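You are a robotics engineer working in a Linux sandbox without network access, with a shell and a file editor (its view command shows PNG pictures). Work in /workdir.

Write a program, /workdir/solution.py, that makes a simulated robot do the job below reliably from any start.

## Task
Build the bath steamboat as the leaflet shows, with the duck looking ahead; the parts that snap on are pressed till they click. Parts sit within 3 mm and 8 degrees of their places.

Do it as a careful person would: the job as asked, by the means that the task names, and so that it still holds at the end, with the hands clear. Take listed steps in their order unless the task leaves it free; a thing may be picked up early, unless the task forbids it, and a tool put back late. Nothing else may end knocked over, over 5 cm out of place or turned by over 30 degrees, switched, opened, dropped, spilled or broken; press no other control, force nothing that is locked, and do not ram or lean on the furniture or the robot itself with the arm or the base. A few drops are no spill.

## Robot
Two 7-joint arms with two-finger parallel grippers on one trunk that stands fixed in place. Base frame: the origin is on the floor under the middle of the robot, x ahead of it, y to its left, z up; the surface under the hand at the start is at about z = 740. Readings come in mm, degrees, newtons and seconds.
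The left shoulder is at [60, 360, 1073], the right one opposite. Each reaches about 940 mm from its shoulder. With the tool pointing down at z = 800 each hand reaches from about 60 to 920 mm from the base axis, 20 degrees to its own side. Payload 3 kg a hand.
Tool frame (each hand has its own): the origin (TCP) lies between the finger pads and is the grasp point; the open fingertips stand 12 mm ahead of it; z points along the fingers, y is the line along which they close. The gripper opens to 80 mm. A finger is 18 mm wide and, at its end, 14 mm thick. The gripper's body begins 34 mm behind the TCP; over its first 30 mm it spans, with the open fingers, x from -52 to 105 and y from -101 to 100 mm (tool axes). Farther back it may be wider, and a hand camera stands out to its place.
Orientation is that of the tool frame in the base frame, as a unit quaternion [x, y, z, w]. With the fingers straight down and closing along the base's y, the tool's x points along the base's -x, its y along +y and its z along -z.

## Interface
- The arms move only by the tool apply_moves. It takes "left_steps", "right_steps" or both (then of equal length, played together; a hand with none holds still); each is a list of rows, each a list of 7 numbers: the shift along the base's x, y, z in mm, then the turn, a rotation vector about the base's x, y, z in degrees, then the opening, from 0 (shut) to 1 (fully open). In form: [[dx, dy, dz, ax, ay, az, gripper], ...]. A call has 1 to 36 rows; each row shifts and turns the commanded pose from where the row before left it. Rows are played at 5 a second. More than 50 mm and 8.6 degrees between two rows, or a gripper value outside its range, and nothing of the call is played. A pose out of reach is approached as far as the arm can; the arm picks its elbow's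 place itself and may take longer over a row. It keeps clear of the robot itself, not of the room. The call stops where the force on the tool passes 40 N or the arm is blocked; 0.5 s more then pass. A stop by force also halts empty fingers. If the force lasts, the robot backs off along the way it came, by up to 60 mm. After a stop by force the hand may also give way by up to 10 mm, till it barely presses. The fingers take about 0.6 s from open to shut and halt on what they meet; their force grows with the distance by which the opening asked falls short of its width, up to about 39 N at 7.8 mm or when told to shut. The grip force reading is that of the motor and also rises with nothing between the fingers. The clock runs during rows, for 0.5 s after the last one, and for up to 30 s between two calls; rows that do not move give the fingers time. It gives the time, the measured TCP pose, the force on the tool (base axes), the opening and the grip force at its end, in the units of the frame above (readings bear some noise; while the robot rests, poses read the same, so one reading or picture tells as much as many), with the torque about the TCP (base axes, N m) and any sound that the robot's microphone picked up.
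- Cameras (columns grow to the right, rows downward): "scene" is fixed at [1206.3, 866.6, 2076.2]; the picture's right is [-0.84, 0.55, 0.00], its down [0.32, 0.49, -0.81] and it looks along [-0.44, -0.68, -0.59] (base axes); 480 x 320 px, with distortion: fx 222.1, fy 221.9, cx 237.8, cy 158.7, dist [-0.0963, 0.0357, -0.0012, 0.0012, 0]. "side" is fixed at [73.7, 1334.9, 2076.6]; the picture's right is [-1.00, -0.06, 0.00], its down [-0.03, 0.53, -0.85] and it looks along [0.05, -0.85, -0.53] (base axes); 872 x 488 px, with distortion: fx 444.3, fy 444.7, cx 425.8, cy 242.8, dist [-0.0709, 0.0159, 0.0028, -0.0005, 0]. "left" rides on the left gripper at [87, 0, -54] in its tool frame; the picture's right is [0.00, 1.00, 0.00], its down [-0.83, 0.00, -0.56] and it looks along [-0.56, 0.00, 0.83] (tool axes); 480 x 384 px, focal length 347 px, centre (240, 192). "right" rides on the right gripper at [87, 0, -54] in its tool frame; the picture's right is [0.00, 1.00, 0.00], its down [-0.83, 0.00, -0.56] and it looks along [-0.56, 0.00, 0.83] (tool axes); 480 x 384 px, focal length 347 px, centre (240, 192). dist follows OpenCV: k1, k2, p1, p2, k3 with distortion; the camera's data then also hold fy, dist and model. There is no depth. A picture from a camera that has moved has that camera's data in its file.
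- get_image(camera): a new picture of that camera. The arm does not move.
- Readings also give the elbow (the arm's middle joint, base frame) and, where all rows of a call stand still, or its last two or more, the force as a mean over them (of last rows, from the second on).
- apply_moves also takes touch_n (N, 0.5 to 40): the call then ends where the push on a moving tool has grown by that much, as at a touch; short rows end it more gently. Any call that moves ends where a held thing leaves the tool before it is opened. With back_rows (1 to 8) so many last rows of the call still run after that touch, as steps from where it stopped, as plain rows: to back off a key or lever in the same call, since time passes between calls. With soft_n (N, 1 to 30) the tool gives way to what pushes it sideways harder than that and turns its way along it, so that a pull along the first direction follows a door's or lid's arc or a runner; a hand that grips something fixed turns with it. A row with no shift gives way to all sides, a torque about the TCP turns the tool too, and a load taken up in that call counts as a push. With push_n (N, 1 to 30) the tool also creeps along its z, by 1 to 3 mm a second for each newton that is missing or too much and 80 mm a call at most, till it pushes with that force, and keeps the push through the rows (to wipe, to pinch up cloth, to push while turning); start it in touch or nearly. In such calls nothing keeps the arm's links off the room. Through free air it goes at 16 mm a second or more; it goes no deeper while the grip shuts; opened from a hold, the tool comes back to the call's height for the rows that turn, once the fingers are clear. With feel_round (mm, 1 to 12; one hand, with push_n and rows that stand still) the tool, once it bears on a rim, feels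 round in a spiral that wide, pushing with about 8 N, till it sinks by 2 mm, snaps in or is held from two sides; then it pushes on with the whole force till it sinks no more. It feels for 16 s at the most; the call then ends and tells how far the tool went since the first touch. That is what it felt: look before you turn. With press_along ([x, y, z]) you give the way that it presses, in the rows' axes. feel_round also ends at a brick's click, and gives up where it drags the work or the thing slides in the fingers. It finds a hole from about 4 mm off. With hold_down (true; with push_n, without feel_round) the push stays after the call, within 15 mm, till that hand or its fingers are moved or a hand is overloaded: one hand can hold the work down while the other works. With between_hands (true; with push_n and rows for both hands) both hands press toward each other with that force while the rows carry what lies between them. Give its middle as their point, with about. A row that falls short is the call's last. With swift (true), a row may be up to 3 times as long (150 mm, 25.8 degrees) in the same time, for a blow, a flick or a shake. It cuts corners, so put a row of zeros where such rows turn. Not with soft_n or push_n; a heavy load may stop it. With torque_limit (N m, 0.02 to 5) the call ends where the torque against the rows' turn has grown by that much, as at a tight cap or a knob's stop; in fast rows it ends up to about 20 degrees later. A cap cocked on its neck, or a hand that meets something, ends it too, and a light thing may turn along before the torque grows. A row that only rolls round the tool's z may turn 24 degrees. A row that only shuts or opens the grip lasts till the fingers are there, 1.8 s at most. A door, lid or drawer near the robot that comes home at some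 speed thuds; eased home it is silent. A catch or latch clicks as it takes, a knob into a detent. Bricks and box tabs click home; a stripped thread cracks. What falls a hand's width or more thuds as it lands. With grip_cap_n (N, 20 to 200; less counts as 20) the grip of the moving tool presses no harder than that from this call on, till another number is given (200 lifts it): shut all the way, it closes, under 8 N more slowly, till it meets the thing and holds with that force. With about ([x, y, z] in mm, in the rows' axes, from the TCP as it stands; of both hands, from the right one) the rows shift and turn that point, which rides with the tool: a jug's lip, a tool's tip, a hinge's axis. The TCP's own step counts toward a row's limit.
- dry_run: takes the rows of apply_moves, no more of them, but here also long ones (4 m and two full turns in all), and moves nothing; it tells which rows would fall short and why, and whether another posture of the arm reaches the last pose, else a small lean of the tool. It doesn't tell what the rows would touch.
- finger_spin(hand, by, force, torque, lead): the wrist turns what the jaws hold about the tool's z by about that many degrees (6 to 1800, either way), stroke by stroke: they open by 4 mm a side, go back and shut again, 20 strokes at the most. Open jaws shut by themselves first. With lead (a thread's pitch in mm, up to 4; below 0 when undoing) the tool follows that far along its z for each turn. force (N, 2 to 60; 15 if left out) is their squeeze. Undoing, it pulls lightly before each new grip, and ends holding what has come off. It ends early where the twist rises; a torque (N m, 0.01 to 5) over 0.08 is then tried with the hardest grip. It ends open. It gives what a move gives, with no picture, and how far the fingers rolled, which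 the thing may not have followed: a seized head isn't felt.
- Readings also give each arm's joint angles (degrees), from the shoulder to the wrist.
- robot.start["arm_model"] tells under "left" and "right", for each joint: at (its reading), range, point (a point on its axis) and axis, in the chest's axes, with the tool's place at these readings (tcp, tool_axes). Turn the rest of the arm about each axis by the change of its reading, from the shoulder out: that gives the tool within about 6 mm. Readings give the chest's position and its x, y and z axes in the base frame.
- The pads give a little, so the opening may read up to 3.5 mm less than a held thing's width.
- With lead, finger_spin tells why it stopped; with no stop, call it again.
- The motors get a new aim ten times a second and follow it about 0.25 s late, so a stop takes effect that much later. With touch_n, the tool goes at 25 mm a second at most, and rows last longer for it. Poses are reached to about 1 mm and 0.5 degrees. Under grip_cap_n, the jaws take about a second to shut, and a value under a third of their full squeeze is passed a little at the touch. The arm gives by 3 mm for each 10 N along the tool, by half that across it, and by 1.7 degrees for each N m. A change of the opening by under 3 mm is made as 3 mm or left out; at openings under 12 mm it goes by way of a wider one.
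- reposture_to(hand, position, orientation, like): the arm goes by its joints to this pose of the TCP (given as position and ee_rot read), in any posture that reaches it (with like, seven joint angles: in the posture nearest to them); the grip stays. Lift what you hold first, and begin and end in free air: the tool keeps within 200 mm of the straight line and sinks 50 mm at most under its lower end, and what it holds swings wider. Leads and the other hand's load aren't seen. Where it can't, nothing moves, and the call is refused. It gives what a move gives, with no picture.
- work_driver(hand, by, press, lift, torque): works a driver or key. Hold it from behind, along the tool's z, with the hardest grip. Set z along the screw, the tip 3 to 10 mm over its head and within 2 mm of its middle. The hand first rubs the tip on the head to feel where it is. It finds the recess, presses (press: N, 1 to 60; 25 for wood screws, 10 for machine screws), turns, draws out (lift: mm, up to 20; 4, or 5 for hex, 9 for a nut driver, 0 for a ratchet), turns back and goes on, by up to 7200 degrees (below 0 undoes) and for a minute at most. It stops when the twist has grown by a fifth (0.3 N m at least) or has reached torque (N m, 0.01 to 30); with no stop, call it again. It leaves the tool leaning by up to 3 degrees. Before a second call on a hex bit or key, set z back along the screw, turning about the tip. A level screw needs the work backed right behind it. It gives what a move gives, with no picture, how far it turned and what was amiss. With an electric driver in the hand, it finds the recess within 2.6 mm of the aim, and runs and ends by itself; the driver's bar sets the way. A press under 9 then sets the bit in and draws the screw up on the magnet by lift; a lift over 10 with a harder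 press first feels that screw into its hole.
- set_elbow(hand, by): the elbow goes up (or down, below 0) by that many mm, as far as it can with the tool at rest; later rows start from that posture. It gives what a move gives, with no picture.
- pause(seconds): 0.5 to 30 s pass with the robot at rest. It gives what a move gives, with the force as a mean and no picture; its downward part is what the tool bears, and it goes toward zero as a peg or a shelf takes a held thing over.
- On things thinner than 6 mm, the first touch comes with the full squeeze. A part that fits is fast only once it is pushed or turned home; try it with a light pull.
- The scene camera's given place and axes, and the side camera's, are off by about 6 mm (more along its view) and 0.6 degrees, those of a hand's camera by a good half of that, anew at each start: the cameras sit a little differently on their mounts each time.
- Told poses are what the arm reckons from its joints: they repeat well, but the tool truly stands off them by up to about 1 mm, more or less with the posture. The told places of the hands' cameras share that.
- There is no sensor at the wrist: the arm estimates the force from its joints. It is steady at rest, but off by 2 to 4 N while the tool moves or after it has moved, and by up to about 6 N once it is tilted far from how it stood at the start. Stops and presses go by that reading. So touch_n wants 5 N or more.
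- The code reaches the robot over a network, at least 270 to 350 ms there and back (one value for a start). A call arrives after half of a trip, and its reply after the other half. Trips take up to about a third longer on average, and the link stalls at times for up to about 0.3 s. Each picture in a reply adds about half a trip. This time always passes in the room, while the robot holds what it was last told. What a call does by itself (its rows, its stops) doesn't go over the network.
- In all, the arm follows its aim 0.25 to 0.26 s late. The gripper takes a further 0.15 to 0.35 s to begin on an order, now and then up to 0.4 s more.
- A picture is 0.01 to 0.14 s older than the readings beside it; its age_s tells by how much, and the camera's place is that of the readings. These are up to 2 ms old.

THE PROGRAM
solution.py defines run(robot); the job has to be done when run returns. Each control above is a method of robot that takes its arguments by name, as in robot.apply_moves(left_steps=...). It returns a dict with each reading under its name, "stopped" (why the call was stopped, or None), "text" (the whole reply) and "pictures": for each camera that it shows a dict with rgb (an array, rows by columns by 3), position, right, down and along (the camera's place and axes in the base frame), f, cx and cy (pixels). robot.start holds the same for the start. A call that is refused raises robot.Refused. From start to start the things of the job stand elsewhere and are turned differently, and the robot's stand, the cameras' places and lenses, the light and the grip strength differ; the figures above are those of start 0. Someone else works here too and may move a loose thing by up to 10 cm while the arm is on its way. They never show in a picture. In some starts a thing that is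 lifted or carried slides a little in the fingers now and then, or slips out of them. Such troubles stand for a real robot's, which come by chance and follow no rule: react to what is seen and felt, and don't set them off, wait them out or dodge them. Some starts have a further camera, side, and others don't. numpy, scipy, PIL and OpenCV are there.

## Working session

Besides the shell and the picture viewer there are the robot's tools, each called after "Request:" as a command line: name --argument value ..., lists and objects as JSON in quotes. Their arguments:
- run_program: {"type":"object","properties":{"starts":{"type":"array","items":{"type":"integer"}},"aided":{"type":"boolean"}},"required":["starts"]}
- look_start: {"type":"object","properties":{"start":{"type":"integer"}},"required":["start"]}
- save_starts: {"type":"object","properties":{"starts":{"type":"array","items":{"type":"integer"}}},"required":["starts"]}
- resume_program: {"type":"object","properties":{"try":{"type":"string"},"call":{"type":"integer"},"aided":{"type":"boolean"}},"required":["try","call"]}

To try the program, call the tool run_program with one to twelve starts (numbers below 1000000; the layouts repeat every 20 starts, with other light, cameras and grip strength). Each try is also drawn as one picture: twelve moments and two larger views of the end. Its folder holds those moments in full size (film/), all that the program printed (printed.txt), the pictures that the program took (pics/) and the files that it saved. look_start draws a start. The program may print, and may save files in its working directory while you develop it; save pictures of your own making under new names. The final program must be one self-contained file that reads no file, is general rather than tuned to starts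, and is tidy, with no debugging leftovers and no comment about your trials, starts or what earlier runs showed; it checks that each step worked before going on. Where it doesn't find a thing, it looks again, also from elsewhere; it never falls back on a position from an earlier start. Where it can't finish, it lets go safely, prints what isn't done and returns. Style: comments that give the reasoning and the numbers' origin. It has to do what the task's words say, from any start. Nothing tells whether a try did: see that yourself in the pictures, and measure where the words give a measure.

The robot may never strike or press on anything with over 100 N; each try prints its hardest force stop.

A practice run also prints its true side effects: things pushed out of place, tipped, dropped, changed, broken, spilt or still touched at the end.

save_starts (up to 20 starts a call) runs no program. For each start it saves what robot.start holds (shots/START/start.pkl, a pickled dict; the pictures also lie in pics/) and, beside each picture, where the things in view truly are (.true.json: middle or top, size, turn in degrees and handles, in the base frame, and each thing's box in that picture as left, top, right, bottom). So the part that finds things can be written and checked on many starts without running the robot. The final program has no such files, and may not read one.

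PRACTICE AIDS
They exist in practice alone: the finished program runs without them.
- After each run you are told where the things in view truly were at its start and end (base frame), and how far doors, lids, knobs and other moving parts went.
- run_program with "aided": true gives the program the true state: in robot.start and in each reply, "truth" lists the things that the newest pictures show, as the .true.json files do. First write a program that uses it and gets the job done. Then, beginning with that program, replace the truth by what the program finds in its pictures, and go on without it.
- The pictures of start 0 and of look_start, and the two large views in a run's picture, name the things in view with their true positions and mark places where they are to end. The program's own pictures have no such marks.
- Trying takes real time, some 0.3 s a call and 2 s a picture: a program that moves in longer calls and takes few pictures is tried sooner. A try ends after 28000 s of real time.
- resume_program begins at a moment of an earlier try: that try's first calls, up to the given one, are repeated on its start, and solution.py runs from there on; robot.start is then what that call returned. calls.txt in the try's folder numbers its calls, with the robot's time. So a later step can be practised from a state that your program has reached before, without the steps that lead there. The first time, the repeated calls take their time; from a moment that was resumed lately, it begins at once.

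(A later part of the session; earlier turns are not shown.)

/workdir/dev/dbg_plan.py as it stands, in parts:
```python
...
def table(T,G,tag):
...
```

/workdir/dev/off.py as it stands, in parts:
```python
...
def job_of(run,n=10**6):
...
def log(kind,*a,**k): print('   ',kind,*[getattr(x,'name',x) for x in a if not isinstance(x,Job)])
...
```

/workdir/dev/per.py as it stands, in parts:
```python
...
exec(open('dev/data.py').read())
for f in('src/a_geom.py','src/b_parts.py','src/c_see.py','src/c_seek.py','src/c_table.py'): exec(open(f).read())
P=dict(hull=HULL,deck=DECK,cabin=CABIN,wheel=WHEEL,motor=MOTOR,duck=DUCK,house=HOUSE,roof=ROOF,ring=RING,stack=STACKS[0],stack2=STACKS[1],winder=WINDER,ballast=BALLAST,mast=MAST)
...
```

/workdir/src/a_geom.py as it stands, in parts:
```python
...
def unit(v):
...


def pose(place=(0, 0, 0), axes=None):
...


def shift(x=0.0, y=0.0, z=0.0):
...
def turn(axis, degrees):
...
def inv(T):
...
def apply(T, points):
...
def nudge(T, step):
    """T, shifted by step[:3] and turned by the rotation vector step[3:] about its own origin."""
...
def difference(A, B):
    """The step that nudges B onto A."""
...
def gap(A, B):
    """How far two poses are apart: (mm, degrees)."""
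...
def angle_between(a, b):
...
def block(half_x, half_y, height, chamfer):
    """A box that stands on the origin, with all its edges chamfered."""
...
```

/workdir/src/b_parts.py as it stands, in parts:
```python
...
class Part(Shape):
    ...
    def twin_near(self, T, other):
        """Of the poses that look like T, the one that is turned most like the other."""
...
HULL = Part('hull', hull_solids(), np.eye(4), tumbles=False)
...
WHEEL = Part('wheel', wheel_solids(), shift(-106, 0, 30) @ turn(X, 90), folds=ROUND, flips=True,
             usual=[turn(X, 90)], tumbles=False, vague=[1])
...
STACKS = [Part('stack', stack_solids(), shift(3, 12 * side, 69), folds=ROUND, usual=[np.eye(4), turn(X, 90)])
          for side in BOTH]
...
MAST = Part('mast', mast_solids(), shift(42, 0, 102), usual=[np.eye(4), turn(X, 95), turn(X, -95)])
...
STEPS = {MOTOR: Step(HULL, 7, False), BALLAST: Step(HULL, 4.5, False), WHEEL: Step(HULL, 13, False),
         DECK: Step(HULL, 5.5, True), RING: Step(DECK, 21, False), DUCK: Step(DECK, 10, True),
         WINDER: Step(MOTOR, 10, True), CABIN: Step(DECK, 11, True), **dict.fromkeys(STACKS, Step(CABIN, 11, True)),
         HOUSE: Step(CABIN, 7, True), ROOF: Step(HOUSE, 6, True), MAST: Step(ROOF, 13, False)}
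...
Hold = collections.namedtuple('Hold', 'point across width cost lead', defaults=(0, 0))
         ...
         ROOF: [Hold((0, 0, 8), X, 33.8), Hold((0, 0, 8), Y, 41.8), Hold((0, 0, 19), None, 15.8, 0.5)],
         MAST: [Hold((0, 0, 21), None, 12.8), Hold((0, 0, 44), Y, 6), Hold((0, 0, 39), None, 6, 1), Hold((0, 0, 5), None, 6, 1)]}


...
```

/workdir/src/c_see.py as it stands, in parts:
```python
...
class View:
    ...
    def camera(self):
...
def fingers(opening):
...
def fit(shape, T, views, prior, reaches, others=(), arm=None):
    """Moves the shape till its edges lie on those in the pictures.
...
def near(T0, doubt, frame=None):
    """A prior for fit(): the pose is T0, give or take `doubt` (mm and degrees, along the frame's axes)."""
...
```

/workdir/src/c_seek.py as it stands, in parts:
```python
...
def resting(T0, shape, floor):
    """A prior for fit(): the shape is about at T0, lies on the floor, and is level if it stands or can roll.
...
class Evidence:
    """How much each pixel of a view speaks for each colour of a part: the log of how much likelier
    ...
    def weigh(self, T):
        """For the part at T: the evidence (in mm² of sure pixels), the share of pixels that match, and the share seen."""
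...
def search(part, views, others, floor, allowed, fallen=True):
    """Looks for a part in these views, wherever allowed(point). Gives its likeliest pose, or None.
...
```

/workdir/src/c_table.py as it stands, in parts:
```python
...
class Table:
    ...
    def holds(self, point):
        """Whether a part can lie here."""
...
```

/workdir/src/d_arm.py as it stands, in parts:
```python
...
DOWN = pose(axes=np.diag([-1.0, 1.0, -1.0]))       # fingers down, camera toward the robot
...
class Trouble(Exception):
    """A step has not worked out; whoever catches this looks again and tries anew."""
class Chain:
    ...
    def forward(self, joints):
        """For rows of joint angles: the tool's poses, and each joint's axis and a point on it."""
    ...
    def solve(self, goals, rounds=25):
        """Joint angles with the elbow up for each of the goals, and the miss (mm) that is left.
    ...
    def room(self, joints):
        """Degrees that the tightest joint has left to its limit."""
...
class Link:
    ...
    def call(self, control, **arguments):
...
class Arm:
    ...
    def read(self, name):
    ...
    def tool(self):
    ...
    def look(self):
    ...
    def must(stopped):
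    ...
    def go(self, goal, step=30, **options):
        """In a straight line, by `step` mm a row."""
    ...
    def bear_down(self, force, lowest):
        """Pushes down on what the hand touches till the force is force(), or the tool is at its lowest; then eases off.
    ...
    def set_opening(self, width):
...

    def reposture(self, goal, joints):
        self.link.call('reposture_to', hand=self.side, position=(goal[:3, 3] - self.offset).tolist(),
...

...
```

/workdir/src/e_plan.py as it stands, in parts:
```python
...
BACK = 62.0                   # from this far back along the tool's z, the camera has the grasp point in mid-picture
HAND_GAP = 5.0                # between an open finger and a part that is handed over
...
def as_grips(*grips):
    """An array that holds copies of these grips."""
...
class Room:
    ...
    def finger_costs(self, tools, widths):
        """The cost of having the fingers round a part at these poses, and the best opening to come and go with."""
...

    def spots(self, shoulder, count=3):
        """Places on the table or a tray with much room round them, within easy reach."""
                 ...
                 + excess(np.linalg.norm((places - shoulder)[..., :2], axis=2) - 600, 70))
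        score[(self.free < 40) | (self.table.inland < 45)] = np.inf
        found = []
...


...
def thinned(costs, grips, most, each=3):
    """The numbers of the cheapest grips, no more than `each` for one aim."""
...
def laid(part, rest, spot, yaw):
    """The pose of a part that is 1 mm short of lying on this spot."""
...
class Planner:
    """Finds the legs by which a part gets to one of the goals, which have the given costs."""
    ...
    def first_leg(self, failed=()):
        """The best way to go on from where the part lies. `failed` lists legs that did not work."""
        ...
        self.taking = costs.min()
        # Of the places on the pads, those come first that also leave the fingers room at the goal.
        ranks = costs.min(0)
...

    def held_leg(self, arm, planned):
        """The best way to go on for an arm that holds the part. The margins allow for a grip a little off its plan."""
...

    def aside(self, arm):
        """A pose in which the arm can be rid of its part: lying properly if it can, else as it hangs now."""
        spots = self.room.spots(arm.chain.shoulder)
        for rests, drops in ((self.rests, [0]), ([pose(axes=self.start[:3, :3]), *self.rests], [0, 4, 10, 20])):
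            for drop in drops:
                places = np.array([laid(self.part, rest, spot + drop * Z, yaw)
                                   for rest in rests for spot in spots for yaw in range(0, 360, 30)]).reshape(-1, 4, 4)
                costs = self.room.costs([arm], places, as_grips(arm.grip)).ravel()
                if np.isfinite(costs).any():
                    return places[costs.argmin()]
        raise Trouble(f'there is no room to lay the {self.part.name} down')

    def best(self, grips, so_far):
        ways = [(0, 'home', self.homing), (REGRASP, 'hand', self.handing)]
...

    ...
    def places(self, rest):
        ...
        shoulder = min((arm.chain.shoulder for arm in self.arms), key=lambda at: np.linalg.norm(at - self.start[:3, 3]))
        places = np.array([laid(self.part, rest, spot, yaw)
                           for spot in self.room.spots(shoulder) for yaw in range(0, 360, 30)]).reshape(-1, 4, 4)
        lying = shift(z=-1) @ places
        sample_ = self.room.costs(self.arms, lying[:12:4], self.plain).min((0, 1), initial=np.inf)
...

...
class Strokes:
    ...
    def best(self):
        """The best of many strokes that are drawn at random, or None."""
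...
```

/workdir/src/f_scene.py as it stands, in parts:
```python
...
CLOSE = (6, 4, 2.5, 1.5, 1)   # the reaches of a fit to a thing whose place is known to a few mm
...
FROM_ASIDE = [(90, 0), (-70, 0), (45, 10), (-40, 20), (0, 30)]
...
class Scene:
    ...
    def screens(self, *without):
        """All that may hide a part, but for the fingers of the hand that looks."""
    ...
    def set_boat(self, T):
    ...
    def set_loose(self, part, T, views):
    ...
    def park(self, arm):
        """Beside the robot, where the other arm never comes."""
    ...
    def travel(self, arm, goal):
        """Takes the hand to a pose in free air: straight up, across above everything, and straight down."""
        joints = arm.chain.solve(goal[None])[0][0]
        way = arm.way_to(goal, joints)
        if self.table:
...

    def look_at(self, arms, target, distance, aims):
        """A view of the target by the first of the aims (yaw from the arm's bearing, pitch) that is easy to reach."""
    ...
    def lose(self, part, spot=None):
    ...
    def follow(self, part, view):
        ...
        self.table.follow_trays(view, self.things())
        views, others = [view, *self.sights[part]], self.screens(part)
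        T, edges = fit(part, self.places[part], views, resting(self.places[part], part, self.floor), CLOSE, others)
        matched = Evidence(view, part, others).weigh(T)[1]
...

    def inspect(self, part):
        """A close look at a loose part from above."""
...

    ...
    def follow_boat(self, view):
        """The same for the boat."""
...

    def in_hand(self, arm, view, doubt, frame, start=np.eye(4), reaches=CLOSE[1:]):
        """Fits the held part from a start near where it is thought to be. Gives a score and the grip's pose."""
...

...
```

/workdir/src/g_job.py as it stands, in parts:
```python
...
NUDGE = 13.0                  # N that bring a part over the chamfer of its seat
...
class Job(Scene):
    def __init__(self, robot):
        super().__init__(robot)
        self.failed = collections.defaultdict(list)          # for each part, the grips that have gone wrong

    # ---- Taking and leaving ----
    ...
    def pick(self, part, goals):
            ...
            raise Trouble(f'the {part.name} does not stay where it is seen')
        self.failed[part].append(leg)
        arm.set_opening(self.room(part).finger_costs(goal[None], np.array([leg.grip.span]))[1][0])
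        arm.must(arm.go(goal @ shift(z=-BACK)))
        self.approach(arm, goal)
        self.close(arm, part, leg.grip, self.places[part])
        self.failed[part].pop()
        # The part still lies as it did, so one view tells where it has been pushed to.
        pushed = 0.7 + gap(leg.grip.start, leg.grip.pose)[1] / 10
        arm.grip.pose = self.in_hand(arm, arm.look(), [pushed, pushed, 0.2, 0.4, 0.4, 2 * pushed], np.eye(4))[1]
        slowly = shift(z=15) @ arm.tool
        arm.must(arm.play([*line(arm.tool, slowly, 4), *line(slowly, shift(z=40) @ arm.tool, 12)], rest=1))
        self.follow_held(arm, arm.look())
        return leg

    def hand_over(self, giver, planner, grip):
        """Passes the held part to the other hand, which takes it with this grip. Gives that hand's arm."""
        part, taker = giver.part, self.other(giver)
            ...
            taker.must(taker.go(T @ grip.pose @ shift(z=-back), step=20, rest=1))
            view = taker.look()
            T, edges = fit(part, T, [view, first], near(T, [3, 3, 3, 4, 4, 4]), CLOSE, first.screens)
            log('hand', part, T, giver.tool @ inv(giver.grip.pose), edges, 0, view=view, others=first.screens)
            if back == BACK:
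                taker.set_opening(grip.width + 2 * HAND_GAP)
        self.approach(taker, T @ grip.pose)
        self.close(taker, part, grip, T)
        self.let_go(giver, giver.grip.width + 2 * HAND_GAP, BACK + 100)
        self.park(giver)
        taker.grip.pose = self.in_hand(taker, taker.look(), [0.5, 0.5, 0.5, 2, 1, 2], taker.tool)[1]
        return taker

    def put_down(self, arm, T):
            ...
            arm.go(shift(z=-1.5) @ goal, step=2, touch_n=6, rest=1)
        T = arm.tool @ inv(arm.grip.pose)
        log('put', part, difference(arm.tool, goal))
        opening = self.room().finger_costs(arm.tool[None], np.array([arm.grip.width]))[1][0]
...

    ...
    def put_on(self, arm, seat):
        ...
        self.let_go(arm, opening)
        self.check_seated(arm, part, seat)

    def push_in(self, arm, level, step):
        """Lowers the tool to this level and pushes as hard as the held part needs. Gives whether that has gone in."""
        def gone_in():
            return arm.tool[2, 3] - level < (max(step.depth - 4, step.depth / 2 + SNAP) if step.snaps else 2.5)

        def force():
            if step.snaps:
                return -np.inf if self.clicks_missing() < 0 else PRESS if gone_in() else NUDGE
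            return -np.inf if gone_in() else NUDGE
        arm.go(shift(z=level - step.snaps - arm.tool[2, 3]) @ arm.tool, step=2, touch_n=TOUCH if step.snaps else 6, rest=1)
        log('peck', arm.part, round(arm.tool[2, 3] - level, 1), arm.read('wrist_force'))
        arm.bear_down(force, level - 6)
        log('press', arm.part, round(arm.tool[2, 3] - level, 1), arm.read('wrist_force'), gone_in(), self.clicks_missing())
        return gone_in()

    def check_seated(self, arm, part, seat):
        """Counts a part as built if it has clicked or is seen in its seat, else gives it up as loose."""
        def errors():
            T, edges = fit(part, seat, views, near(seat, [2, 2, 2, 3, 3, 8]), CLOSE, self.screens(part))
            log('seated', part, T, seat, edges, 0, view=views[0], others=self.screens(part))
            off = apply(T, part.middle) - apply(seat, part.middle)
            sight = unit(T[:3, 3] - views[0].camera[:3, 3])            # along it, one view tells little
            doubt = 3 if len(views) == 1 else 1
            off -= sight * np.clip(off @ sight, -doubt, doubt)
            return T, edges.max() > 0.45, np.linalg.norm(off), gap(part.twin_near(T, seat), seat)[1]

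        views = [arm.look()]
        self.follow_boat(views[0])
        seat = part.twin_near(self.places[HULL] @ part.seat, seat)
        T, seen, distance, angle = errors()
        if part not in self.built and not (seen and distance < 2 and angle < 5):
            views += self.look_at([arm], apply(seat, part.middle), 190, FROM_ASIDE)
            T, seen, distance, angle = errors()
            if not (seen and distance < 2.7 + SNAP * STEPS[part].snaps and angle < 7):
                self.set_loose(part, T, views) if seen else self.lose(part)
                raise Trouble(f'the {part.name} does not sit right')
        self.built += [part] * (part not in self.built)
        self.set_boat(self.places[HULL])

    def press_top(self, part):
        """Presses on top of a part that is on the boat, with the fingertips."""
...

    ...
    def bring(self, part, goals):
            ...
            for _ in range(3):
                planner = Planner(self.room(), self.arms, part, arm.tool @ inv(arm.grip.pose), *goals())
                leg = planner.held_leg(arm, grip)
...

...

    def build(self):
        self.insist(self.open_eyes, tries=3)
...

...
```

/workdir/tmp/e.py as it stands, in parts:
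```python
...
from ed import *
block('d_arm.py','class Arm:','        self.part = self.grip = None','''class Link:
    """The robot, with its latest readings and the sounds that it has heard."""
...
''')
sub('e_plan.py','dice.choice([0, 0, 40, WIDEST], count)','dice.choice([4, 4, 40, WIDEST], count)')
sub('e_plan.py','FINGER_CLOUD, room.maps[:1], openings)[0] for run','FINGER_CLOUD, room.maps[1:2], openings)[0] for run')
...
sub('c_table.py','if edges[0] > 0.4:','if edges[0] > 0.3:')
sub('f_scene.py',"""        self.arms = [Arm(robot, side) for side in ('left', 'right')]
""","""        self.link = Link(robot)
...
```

```bash
cd /workdir && cat > /tmp/ed3.py <<'E'
import sys; sys.path.insert(0,'dev'); from ed import *
# 1 elbow
sub('d_arm.py',"""    def reposture(self, goal, joints):""","""    def raise_elbow(self):
        \"\"\"Left to itself, the elbow sags sideways move by move till the shoulder runs into its limits.\"\"\"
        elbow_axis = self.chain.forward(self.read('joint angles')[None])[1][0, 3]
        if abs(angle_between(elbow_axis, Z) - 90) > 22:
            self.link.call('set_elbow', hand=self.side, by=200)

    def reposture(self, goal, joints):""")
sub('f_scene.py',"""        joints = arm.chain.solve(goal[None])[0][0]
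        way = arm.way_to""","""        arm.raise_elbow()
        joints = arm.chain.solve(goal[None])[0][0]
        way = arm.way_to""")
# 2, 3 planner
block('e_plan.py',"        # Of the places on the pads, those come first","    def held_leg(","""        # Besides the grips that are best to take, those are tried that also leave the fingers room at the goal.
        ranks = costs.min(0)
        ok = np.isfinite(ranks)
        ranks[ok] += self.room.finger_costs(self.goals[0] @ self.grips.pose[ok], self.grips.width[ok])[0]
        some = np.union1d(thinned(costs.min(0), self.grips, 250), thinned(ranks, self.grips, 100, each=1))
        return self.best(self.grips[some], costs[:, some])

""")
block('e_plan.py',"    def aside(self, arm):","    def best(self, grips, so_far):",'''    def aside(self, arm):
        """A pose in which the arm can be rid of its part: lying properly if it can, else as it hangs under the hand."""
        spots = self.room.spots(arm.chain.shoulder)
        for rests, drops in ((self.rests, [0, 3]), ([DOWN @ inv(arm.grip.pose)], [0, 4, 10, 20, 40])):
            for drop in drops:
                places = np.array([laid(self.part, rest, spot + drop * Z, yaw)
                                   for rest in rests for spot in spots for yaw in range(0, 360, 30)]).reshape(-1, 4, 4)
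                costs = self.room.costs([arm], places, as_grips(arm.grip)).ravel()
                if np.isfinite(costs).any():
                    return places[costs.argmin()]
        raise Trouble(f'there is no room to lay the {self.part.name} down')

''')
sub('e_plan.py',"""        places = np.array([laid(self.part, rest, spot, yaw)
                           for spot in self.room.spots(shoulder) for yaw in range(0, 360, 30)]).reshape(-1, 4, 4)
""","""        # The spot where it lies is left out, so that a plan that does not come true is not made over and over.
        spots = [spot for spot in self.room.spots(shoulder) if np.linalg.norm((spot - self.start[:3, 3])[:2]) > 40]
        places = np.array([laid(self.part, rest, spot, yaw) for spot in spots for yaw in range(0, 360, 30)]).reshape(-1, 4, 4)
""")
sub('e_plan.py',"def spots(self, shoulder, count=3):","def spots(self, shoulder, count=4):")
sub('e_plan.py',"score[(self.free < 40) | (self.table.inland < 45)] = np.inf","score[(self.free < 30) | (self.table.inland < 45)] = np.inf")
sub('g_job.py',"""        self.failed = collections.defaultdict(list)          # for each part, the grips that have gone wrong
""","""        self.failed = collections.defaultdict(list)          # for each part, the legs that have gone wrong
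        self.lay = {}                                        # for each part, how it lay when it was last taken

    def planner_for(self, arm, *goals):
        \"\"\"A planner for the part that this arm holds.\"\"\"
        T = pose(arm.tool[:3, 3], self.lay[arm.part][:3, :3])
        return Planner(self.room(), self.arms, arm.part, T, *goals or [[T]])
""")
sub('g_job.py',"planner = Planner(self.room(), self.arms, part, arm.tool @ inv(arm.grip.pose), *goals())","planner = self.planner_for(arm, *goals())")
sub('g_job.py',"""                T = arm.tool @ inv(arm.grip.pose)
                self.put_down(arm, Planner(self.room(), self.arms, arm.part, T, [T]).aside(arm))""","""                self.put_down(arm, self.planner_for(arm).aside(arm))""")
# 4 in hand
block('g_job.py',"        self.failed[part].append(leg)\n        arm.set_opening","        slowly = shift(z=15) @ arm.tool","""        arm.set_opening(self.room(part).finger_costs(goal[None], np.array([leg.grip.span]))[1][0])
        arm.must(arm.go(goal @ shift(z=-BACK)))
        # From here on the part may get pushed; if the grip fails, it is looked for anew and taken otherwise.
        T = self.lay[part] = self.places[part]
        self.failed[part].append(leg)
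        self.lose(part)
        self.approach(arm, goal)
        self.close(arm, part, leg.grip, T)
        self.failed[part].pop()
        # The part still lies on the same side, so one view tells where it has been pushed, and whether it has squared.
        view, twist = arm.look(), gap(leg.grip.start, leg.grip.pose)[1]
        squared, pushed = view.tool @ inv(arm.grip.pose), 0.7 + twist / 10
        guesses = [nudge(squared, share * difference(T, squared)) for share in (0, 0.5, 1)[:1 + 2 * (twist > 3)]]
        arm.grip.pose = self.in_hand(arm, view, guesses, [pushed, pushed, 0.2, 0.4, 0.4, 2 * pushed], np.eye(4))[1]
""")
sub('g_job.py',"""        taker.grip.pose = self.in_hand(taker, taker.look(), [0.5, 0.5, 0.5, 2, 1, 2], taker.tool)[1]""",
"""        view = taker.look()
        taker.grip.pose = self.in_hand(taker, view, [view.tool @ inv(taker.grip.pose)], [0.5, 0.5, 0.5, 2, 1, 2], view.tool)[1]""")
sub('g_job.py',"""                taker.set_opening(grip.width + 2 * HAND_GAP)
""","""                taker.set_opening(grip.width + 2 * HAND_GAP)
            elif edges[0] < 0.4:
                raise Trouble(f'the {part.name} does not sit in the fingers as it was taken')
""")
block('f_scene.py',"    def in_hand(self",None,'''    def in_hand(self, arm, view, guesses, doubt, frame, reaches=CLOSE[1:]):
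        """Fits the held part from each of these poses. Gives the best score and the grip's pose that goes with it."""
        other = self.other(arm)
        others = [(fingers(round(float(other.read('grip_width')))), other.tool)]
        T, edges = max((fit(arm.part, T0, [view], near(T0, doubt, frame), reaches, others) for T0 in guesses),
                       key=lambda found: found[1][0])
        log('held', arm.part, T, view.tool @ inv(arm.grip.pose), edges, 0, view=view, others=others)
        return edges[0], inv(T) @ view.tool

    def follow_held(self, arm, view):
        """Sees if the part has slid in the fingers.

        One view from so near tells depth and pitch badly, so the pose that was measured when the
        part was taken is kept unless another one suits the picture far better."""
        stays, _ = self.in_hand(arm, view, [view.tool @ inv(arm.grip.pose)], [0.3] * 6, view.tool, reaches=(1.5, 1))
        if stays < 0.55:
            down = unit(-view.tool[2, :3] * (X + Z))
            guesses = [view.tool @ shift(*slid * down) @ turn(Y, angle) @ inv(arm.grip.pose)
                       for slid in (0, 4, 8, 12) for angle in (0, -10, 10)]
            score, grip = self.in_hand(arm, view, guesses, [1.5, 0.5, 1.5, 1, 3, 1], view.tool)
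            if score > stays + 0.15:
                log('SLID', difference(inv(grip), inv(arm.grip.pose)))
                arm.grip.pose = grip
''')
# 5 push_in
block('g_job.py',"    def push_in(self","    def press_top(self",'''    def push_in(self, arm, level, step):
        """Lowers the tool to this level and pushes as hard as the held part needs. Gives whether that has gone in."""
        def left():
            return arm.tool[2, 3] - level

        def force():
            if self.clicks_missing() < 0 or not step.snaps and left() < 2.5:
                return -np.inf
            return PRESS if step.snaps and left() < step.depth - 1.8 else NUDGE
        arm.go(shift(z=-left() - step.snaps) @ arm.tool, step=2, touch_n=TOUCH if step.snaps else 6, rest=1)
        log('peck', arm.part, round(left(), 1), arm.read('wrist_force'))
        arm.bear_down(force, level - 6)
        log('press', arm.part, round(left(), 1), arm.read('wrist_force'), left() < 3 + SNAP * step.snaps, self.clicks_missing())
        return left() < 3 + SNAP * step.snaps

    def check_seated(self, part, view):
        """Counts a part as built if it has clicked or is seen in its seat, else takes it for loose."""
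        def sits(within, turned, doubt):
            \"\"\"Along its line of sight, a view leaves the part's place in doubt by so many mm.\"\"\"
            T, edges = fit(part, seat, views, near(seat, [2, 2, 2, 3, 3, 8]), CLOSE, self.screens(part))
            log('seated', part, T, seat, edges, 0, view=views[0], others=self.screens(part))
            off, sight = T[:3, 3] - seat[:3, 3], unit(T[:3, 3] - view.camera[:3, 3])
            off -= sight * np.clip(off @ sight, -doubt, doubt)
            self.set_loose(part, T, views) if edges.max() > 0.45 else self.lose(part, seat[:3, 3])
            return part in self.places and np.linalg.norm(off) < within and gap(part.twin_near(T, seat), seat)[1] < turned

        self.follow_boat(view)
        views, seat = [view], part.twin_near(self.places[HULL] @ part.seat, self.places[part])
        if not sits(2, 5, doubt=3) and part not in self.built:
            self.places[part] = seat
            views += self.look_at([view.arm], apply(seat, part.middle), 190, FROM_ASIDE)
            if not sits(2.5 + 2 * STEPS[part].snaps, 7, doubt=1):
                raise Trouble(f'the {part.name} does not sit right')
        self.built += [part] * (part not in self.built)
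        self.set_boat(self.places[HULL])

''')
sub('g_job.py',"self.check_seated(arm, part, seat)","self.check_seated(part, arm.look())")
# 6 follow
block('f_scene.py',"        views, others = [view, *self.sights[part]], self.screens(part)\n","    def inspect(self",'''        T0, views, others = self.places[part], [view, *self.sights[part]], self.screens(part)
        T, edges = fit(part, T0, views, resting(T0, part, self.floor), CLOSE, others)
        if edges[0] < 0.55:                          # it may have been nudged since the older views were taken
            spot = apply(T0, part.middle)
            T0 = search(part, [view], others, self.floor, lambda point: np.linalg.norm(point - spot) < 30)
            nudged = T0 is not None and fit(part, T0, [view], resting(T0, part, self.floor), CLOSE[3:], others)
            if nudged and nudged[1][0] > edges[0] + 0.1:
                (T, edges), views = nudged, [view]
        matched = Evidence(view, part, others).weigh(T)[1]
        log('follow', part, T, self.places[part], edges, matched, view=view, others=others)
        if edges[0] + matched / 3 > 0.62:            # glare may take the colour, or shade the edges
            self.set_loose(part, T, views)
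            return True
        return False

''')
# 7
sub('b_parts.py',"""Hold((0, 0, 39), None, 6, 1), Hold((0, 0, 5), None, 6, 1)]}""","""Hold((0, 0, 39), None, 6, 1),
                Hold((0, 0, 5), None, 6, 1), Hold((0, 0, 34.8), Z, 69.5, 1.5, lead=-1)]}""")
# 8, 9
block('g_job.py',"    def build(self):",None,'''    def recheck(self, part):
        """Looks once more at a part that only lies in its seat, and puts it back if it has been knocked."""
        if part in self.built:
            for view in self.look_at(self.arms, apply(self.places[part], part.middle), 190, FROM_ASIDE):
                self.built.remove(part)
                self.check_seated(part, view)
        self.add(part)

    def build(self):
        self.insist(self.open_eyes, tries=3)
        log('state', self)
        self.insist(self.berth)
        for part in STEPS:
            log('state', self)
            self.insist(self.add, part)
        for part in (WHEEL, MAST):
            log('state', self)
            self.insist(self.recheck, part)

    def withdraw(self):
        self.free_hands()
        for arm in self.arms:
            self.park(arm)


def run(robot):
    job = Job(robot)
    try:
        job.build()
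        print('The boat is built.')
    except Trouble as trouble:
        print(f'Giving up: {trouble}. Not done:', ', '.join(part.name for part in STEPS if part not in job.built) or 'a click')
    try:
        job.insist(job.withdraw, tries=3)
    except Trouble:
        print('The hands could not be drawn clear.')
''')
E
python /tmp/ed3.py && ./build.sh dev && cat > /tmp/t.py <<'E'
exec(open('dev/off.py').read())
import time
for run,n,part in (('022_start7',541,MAST),('022_start5',820,MAST),('022_start4',511,MAST),('018_start6',543,MAST),('018_start9',478,MAST),('022_start5',332,STACKS[0]),('022_start4',306,STACKS[0])):
    job=job_of('runs/'+run,n); T=job.places[part]; t=time.time()
    P=Planner(job.room(part),job.arms,part,T,job.places[HULL]@part.seat@part.twins); leg=P.first_leg()
    print(run,T[:3,3].round(),round(leg.cost,1),leg.kind,leg.arm and (leg.grip.width,round(gap(leg.grip.start,leg.grip.pose)[1])),round(P.taking,1),round(time.time()-t,1))
    if run=='022_start5' and part is not MAST:
        T=shift(699,-611,749)@turn(Z,-3)@turn(X,90); job.places[part]=T
        for yaw in range(0,360,60):
            T=shift(699,-611,749)@turn(Z,yaw)@turn(X,90)
            P=Planner(job.room(part),job.arms,part,T,job.places[HULL]@part.seat@part.twins); leg=P.first_leg(); print('  ',yaw,round(leg.cost,1),leg.kind)
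E
python /tmp/t.py
```

```text
2324 solution.py
022_start7 [ 913. -151.  748.] inf None None inf 1.3
022_start5 [ 950. -457.  750.] inf None None inf 1.3
022_start4 [ 936. -507.  743.] 15.4 home (np.float64(12.8), 13) 6.0 6.2
018_start6 [ 833. -305.  753.] 11.9 table (np.float64(69.5), 0) 3.7 7.5
018_start9 [ 832. -444.  753.] 7.6 hand (np.float64(6.0), 0) 4.6 2.0
022_start5 [ 857. -316.  749.] 12.8 table (np.float64(43.8), 0) 5.2 13.5
   0 3.4 hand
   60 3.4 hand
   120 3.4 hand
   180 3.4 hand
   240 3.4 hand
   300 3.8 hand
022_start4 [ 961. -365.  749.] 17.5 table (np.float64(17.6), 40) 9.5 13.8
```

```bash
cd /workdir && ls && wc -l src/* && cat build.sh
```

```text
__pycache__
bak
build.sh
dev
pics
runs
shots
solution.py
src
start0
tmp
   209 src/a_geom.py
   219 src/b_parts.py
   225 src/c_see.py
   132 src/c_seek.py
   138 src/c_table.py
   207 src/d_arm.py
   465 src/e_plan.py
   261 src/f_scene.py
   398 src/g_job.py
  2254 total
#!/bin/sh
# build.sh dev [extra files] | build.sh final
if [ "$1" = final ]; then cat src/*.py | grep -v '^ *log(' > solution.py
else shift; cat src/*.py "$@" dev/debug.py > solution.py; fi
python -m py_compile solution.py && wc -l solution.py
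```

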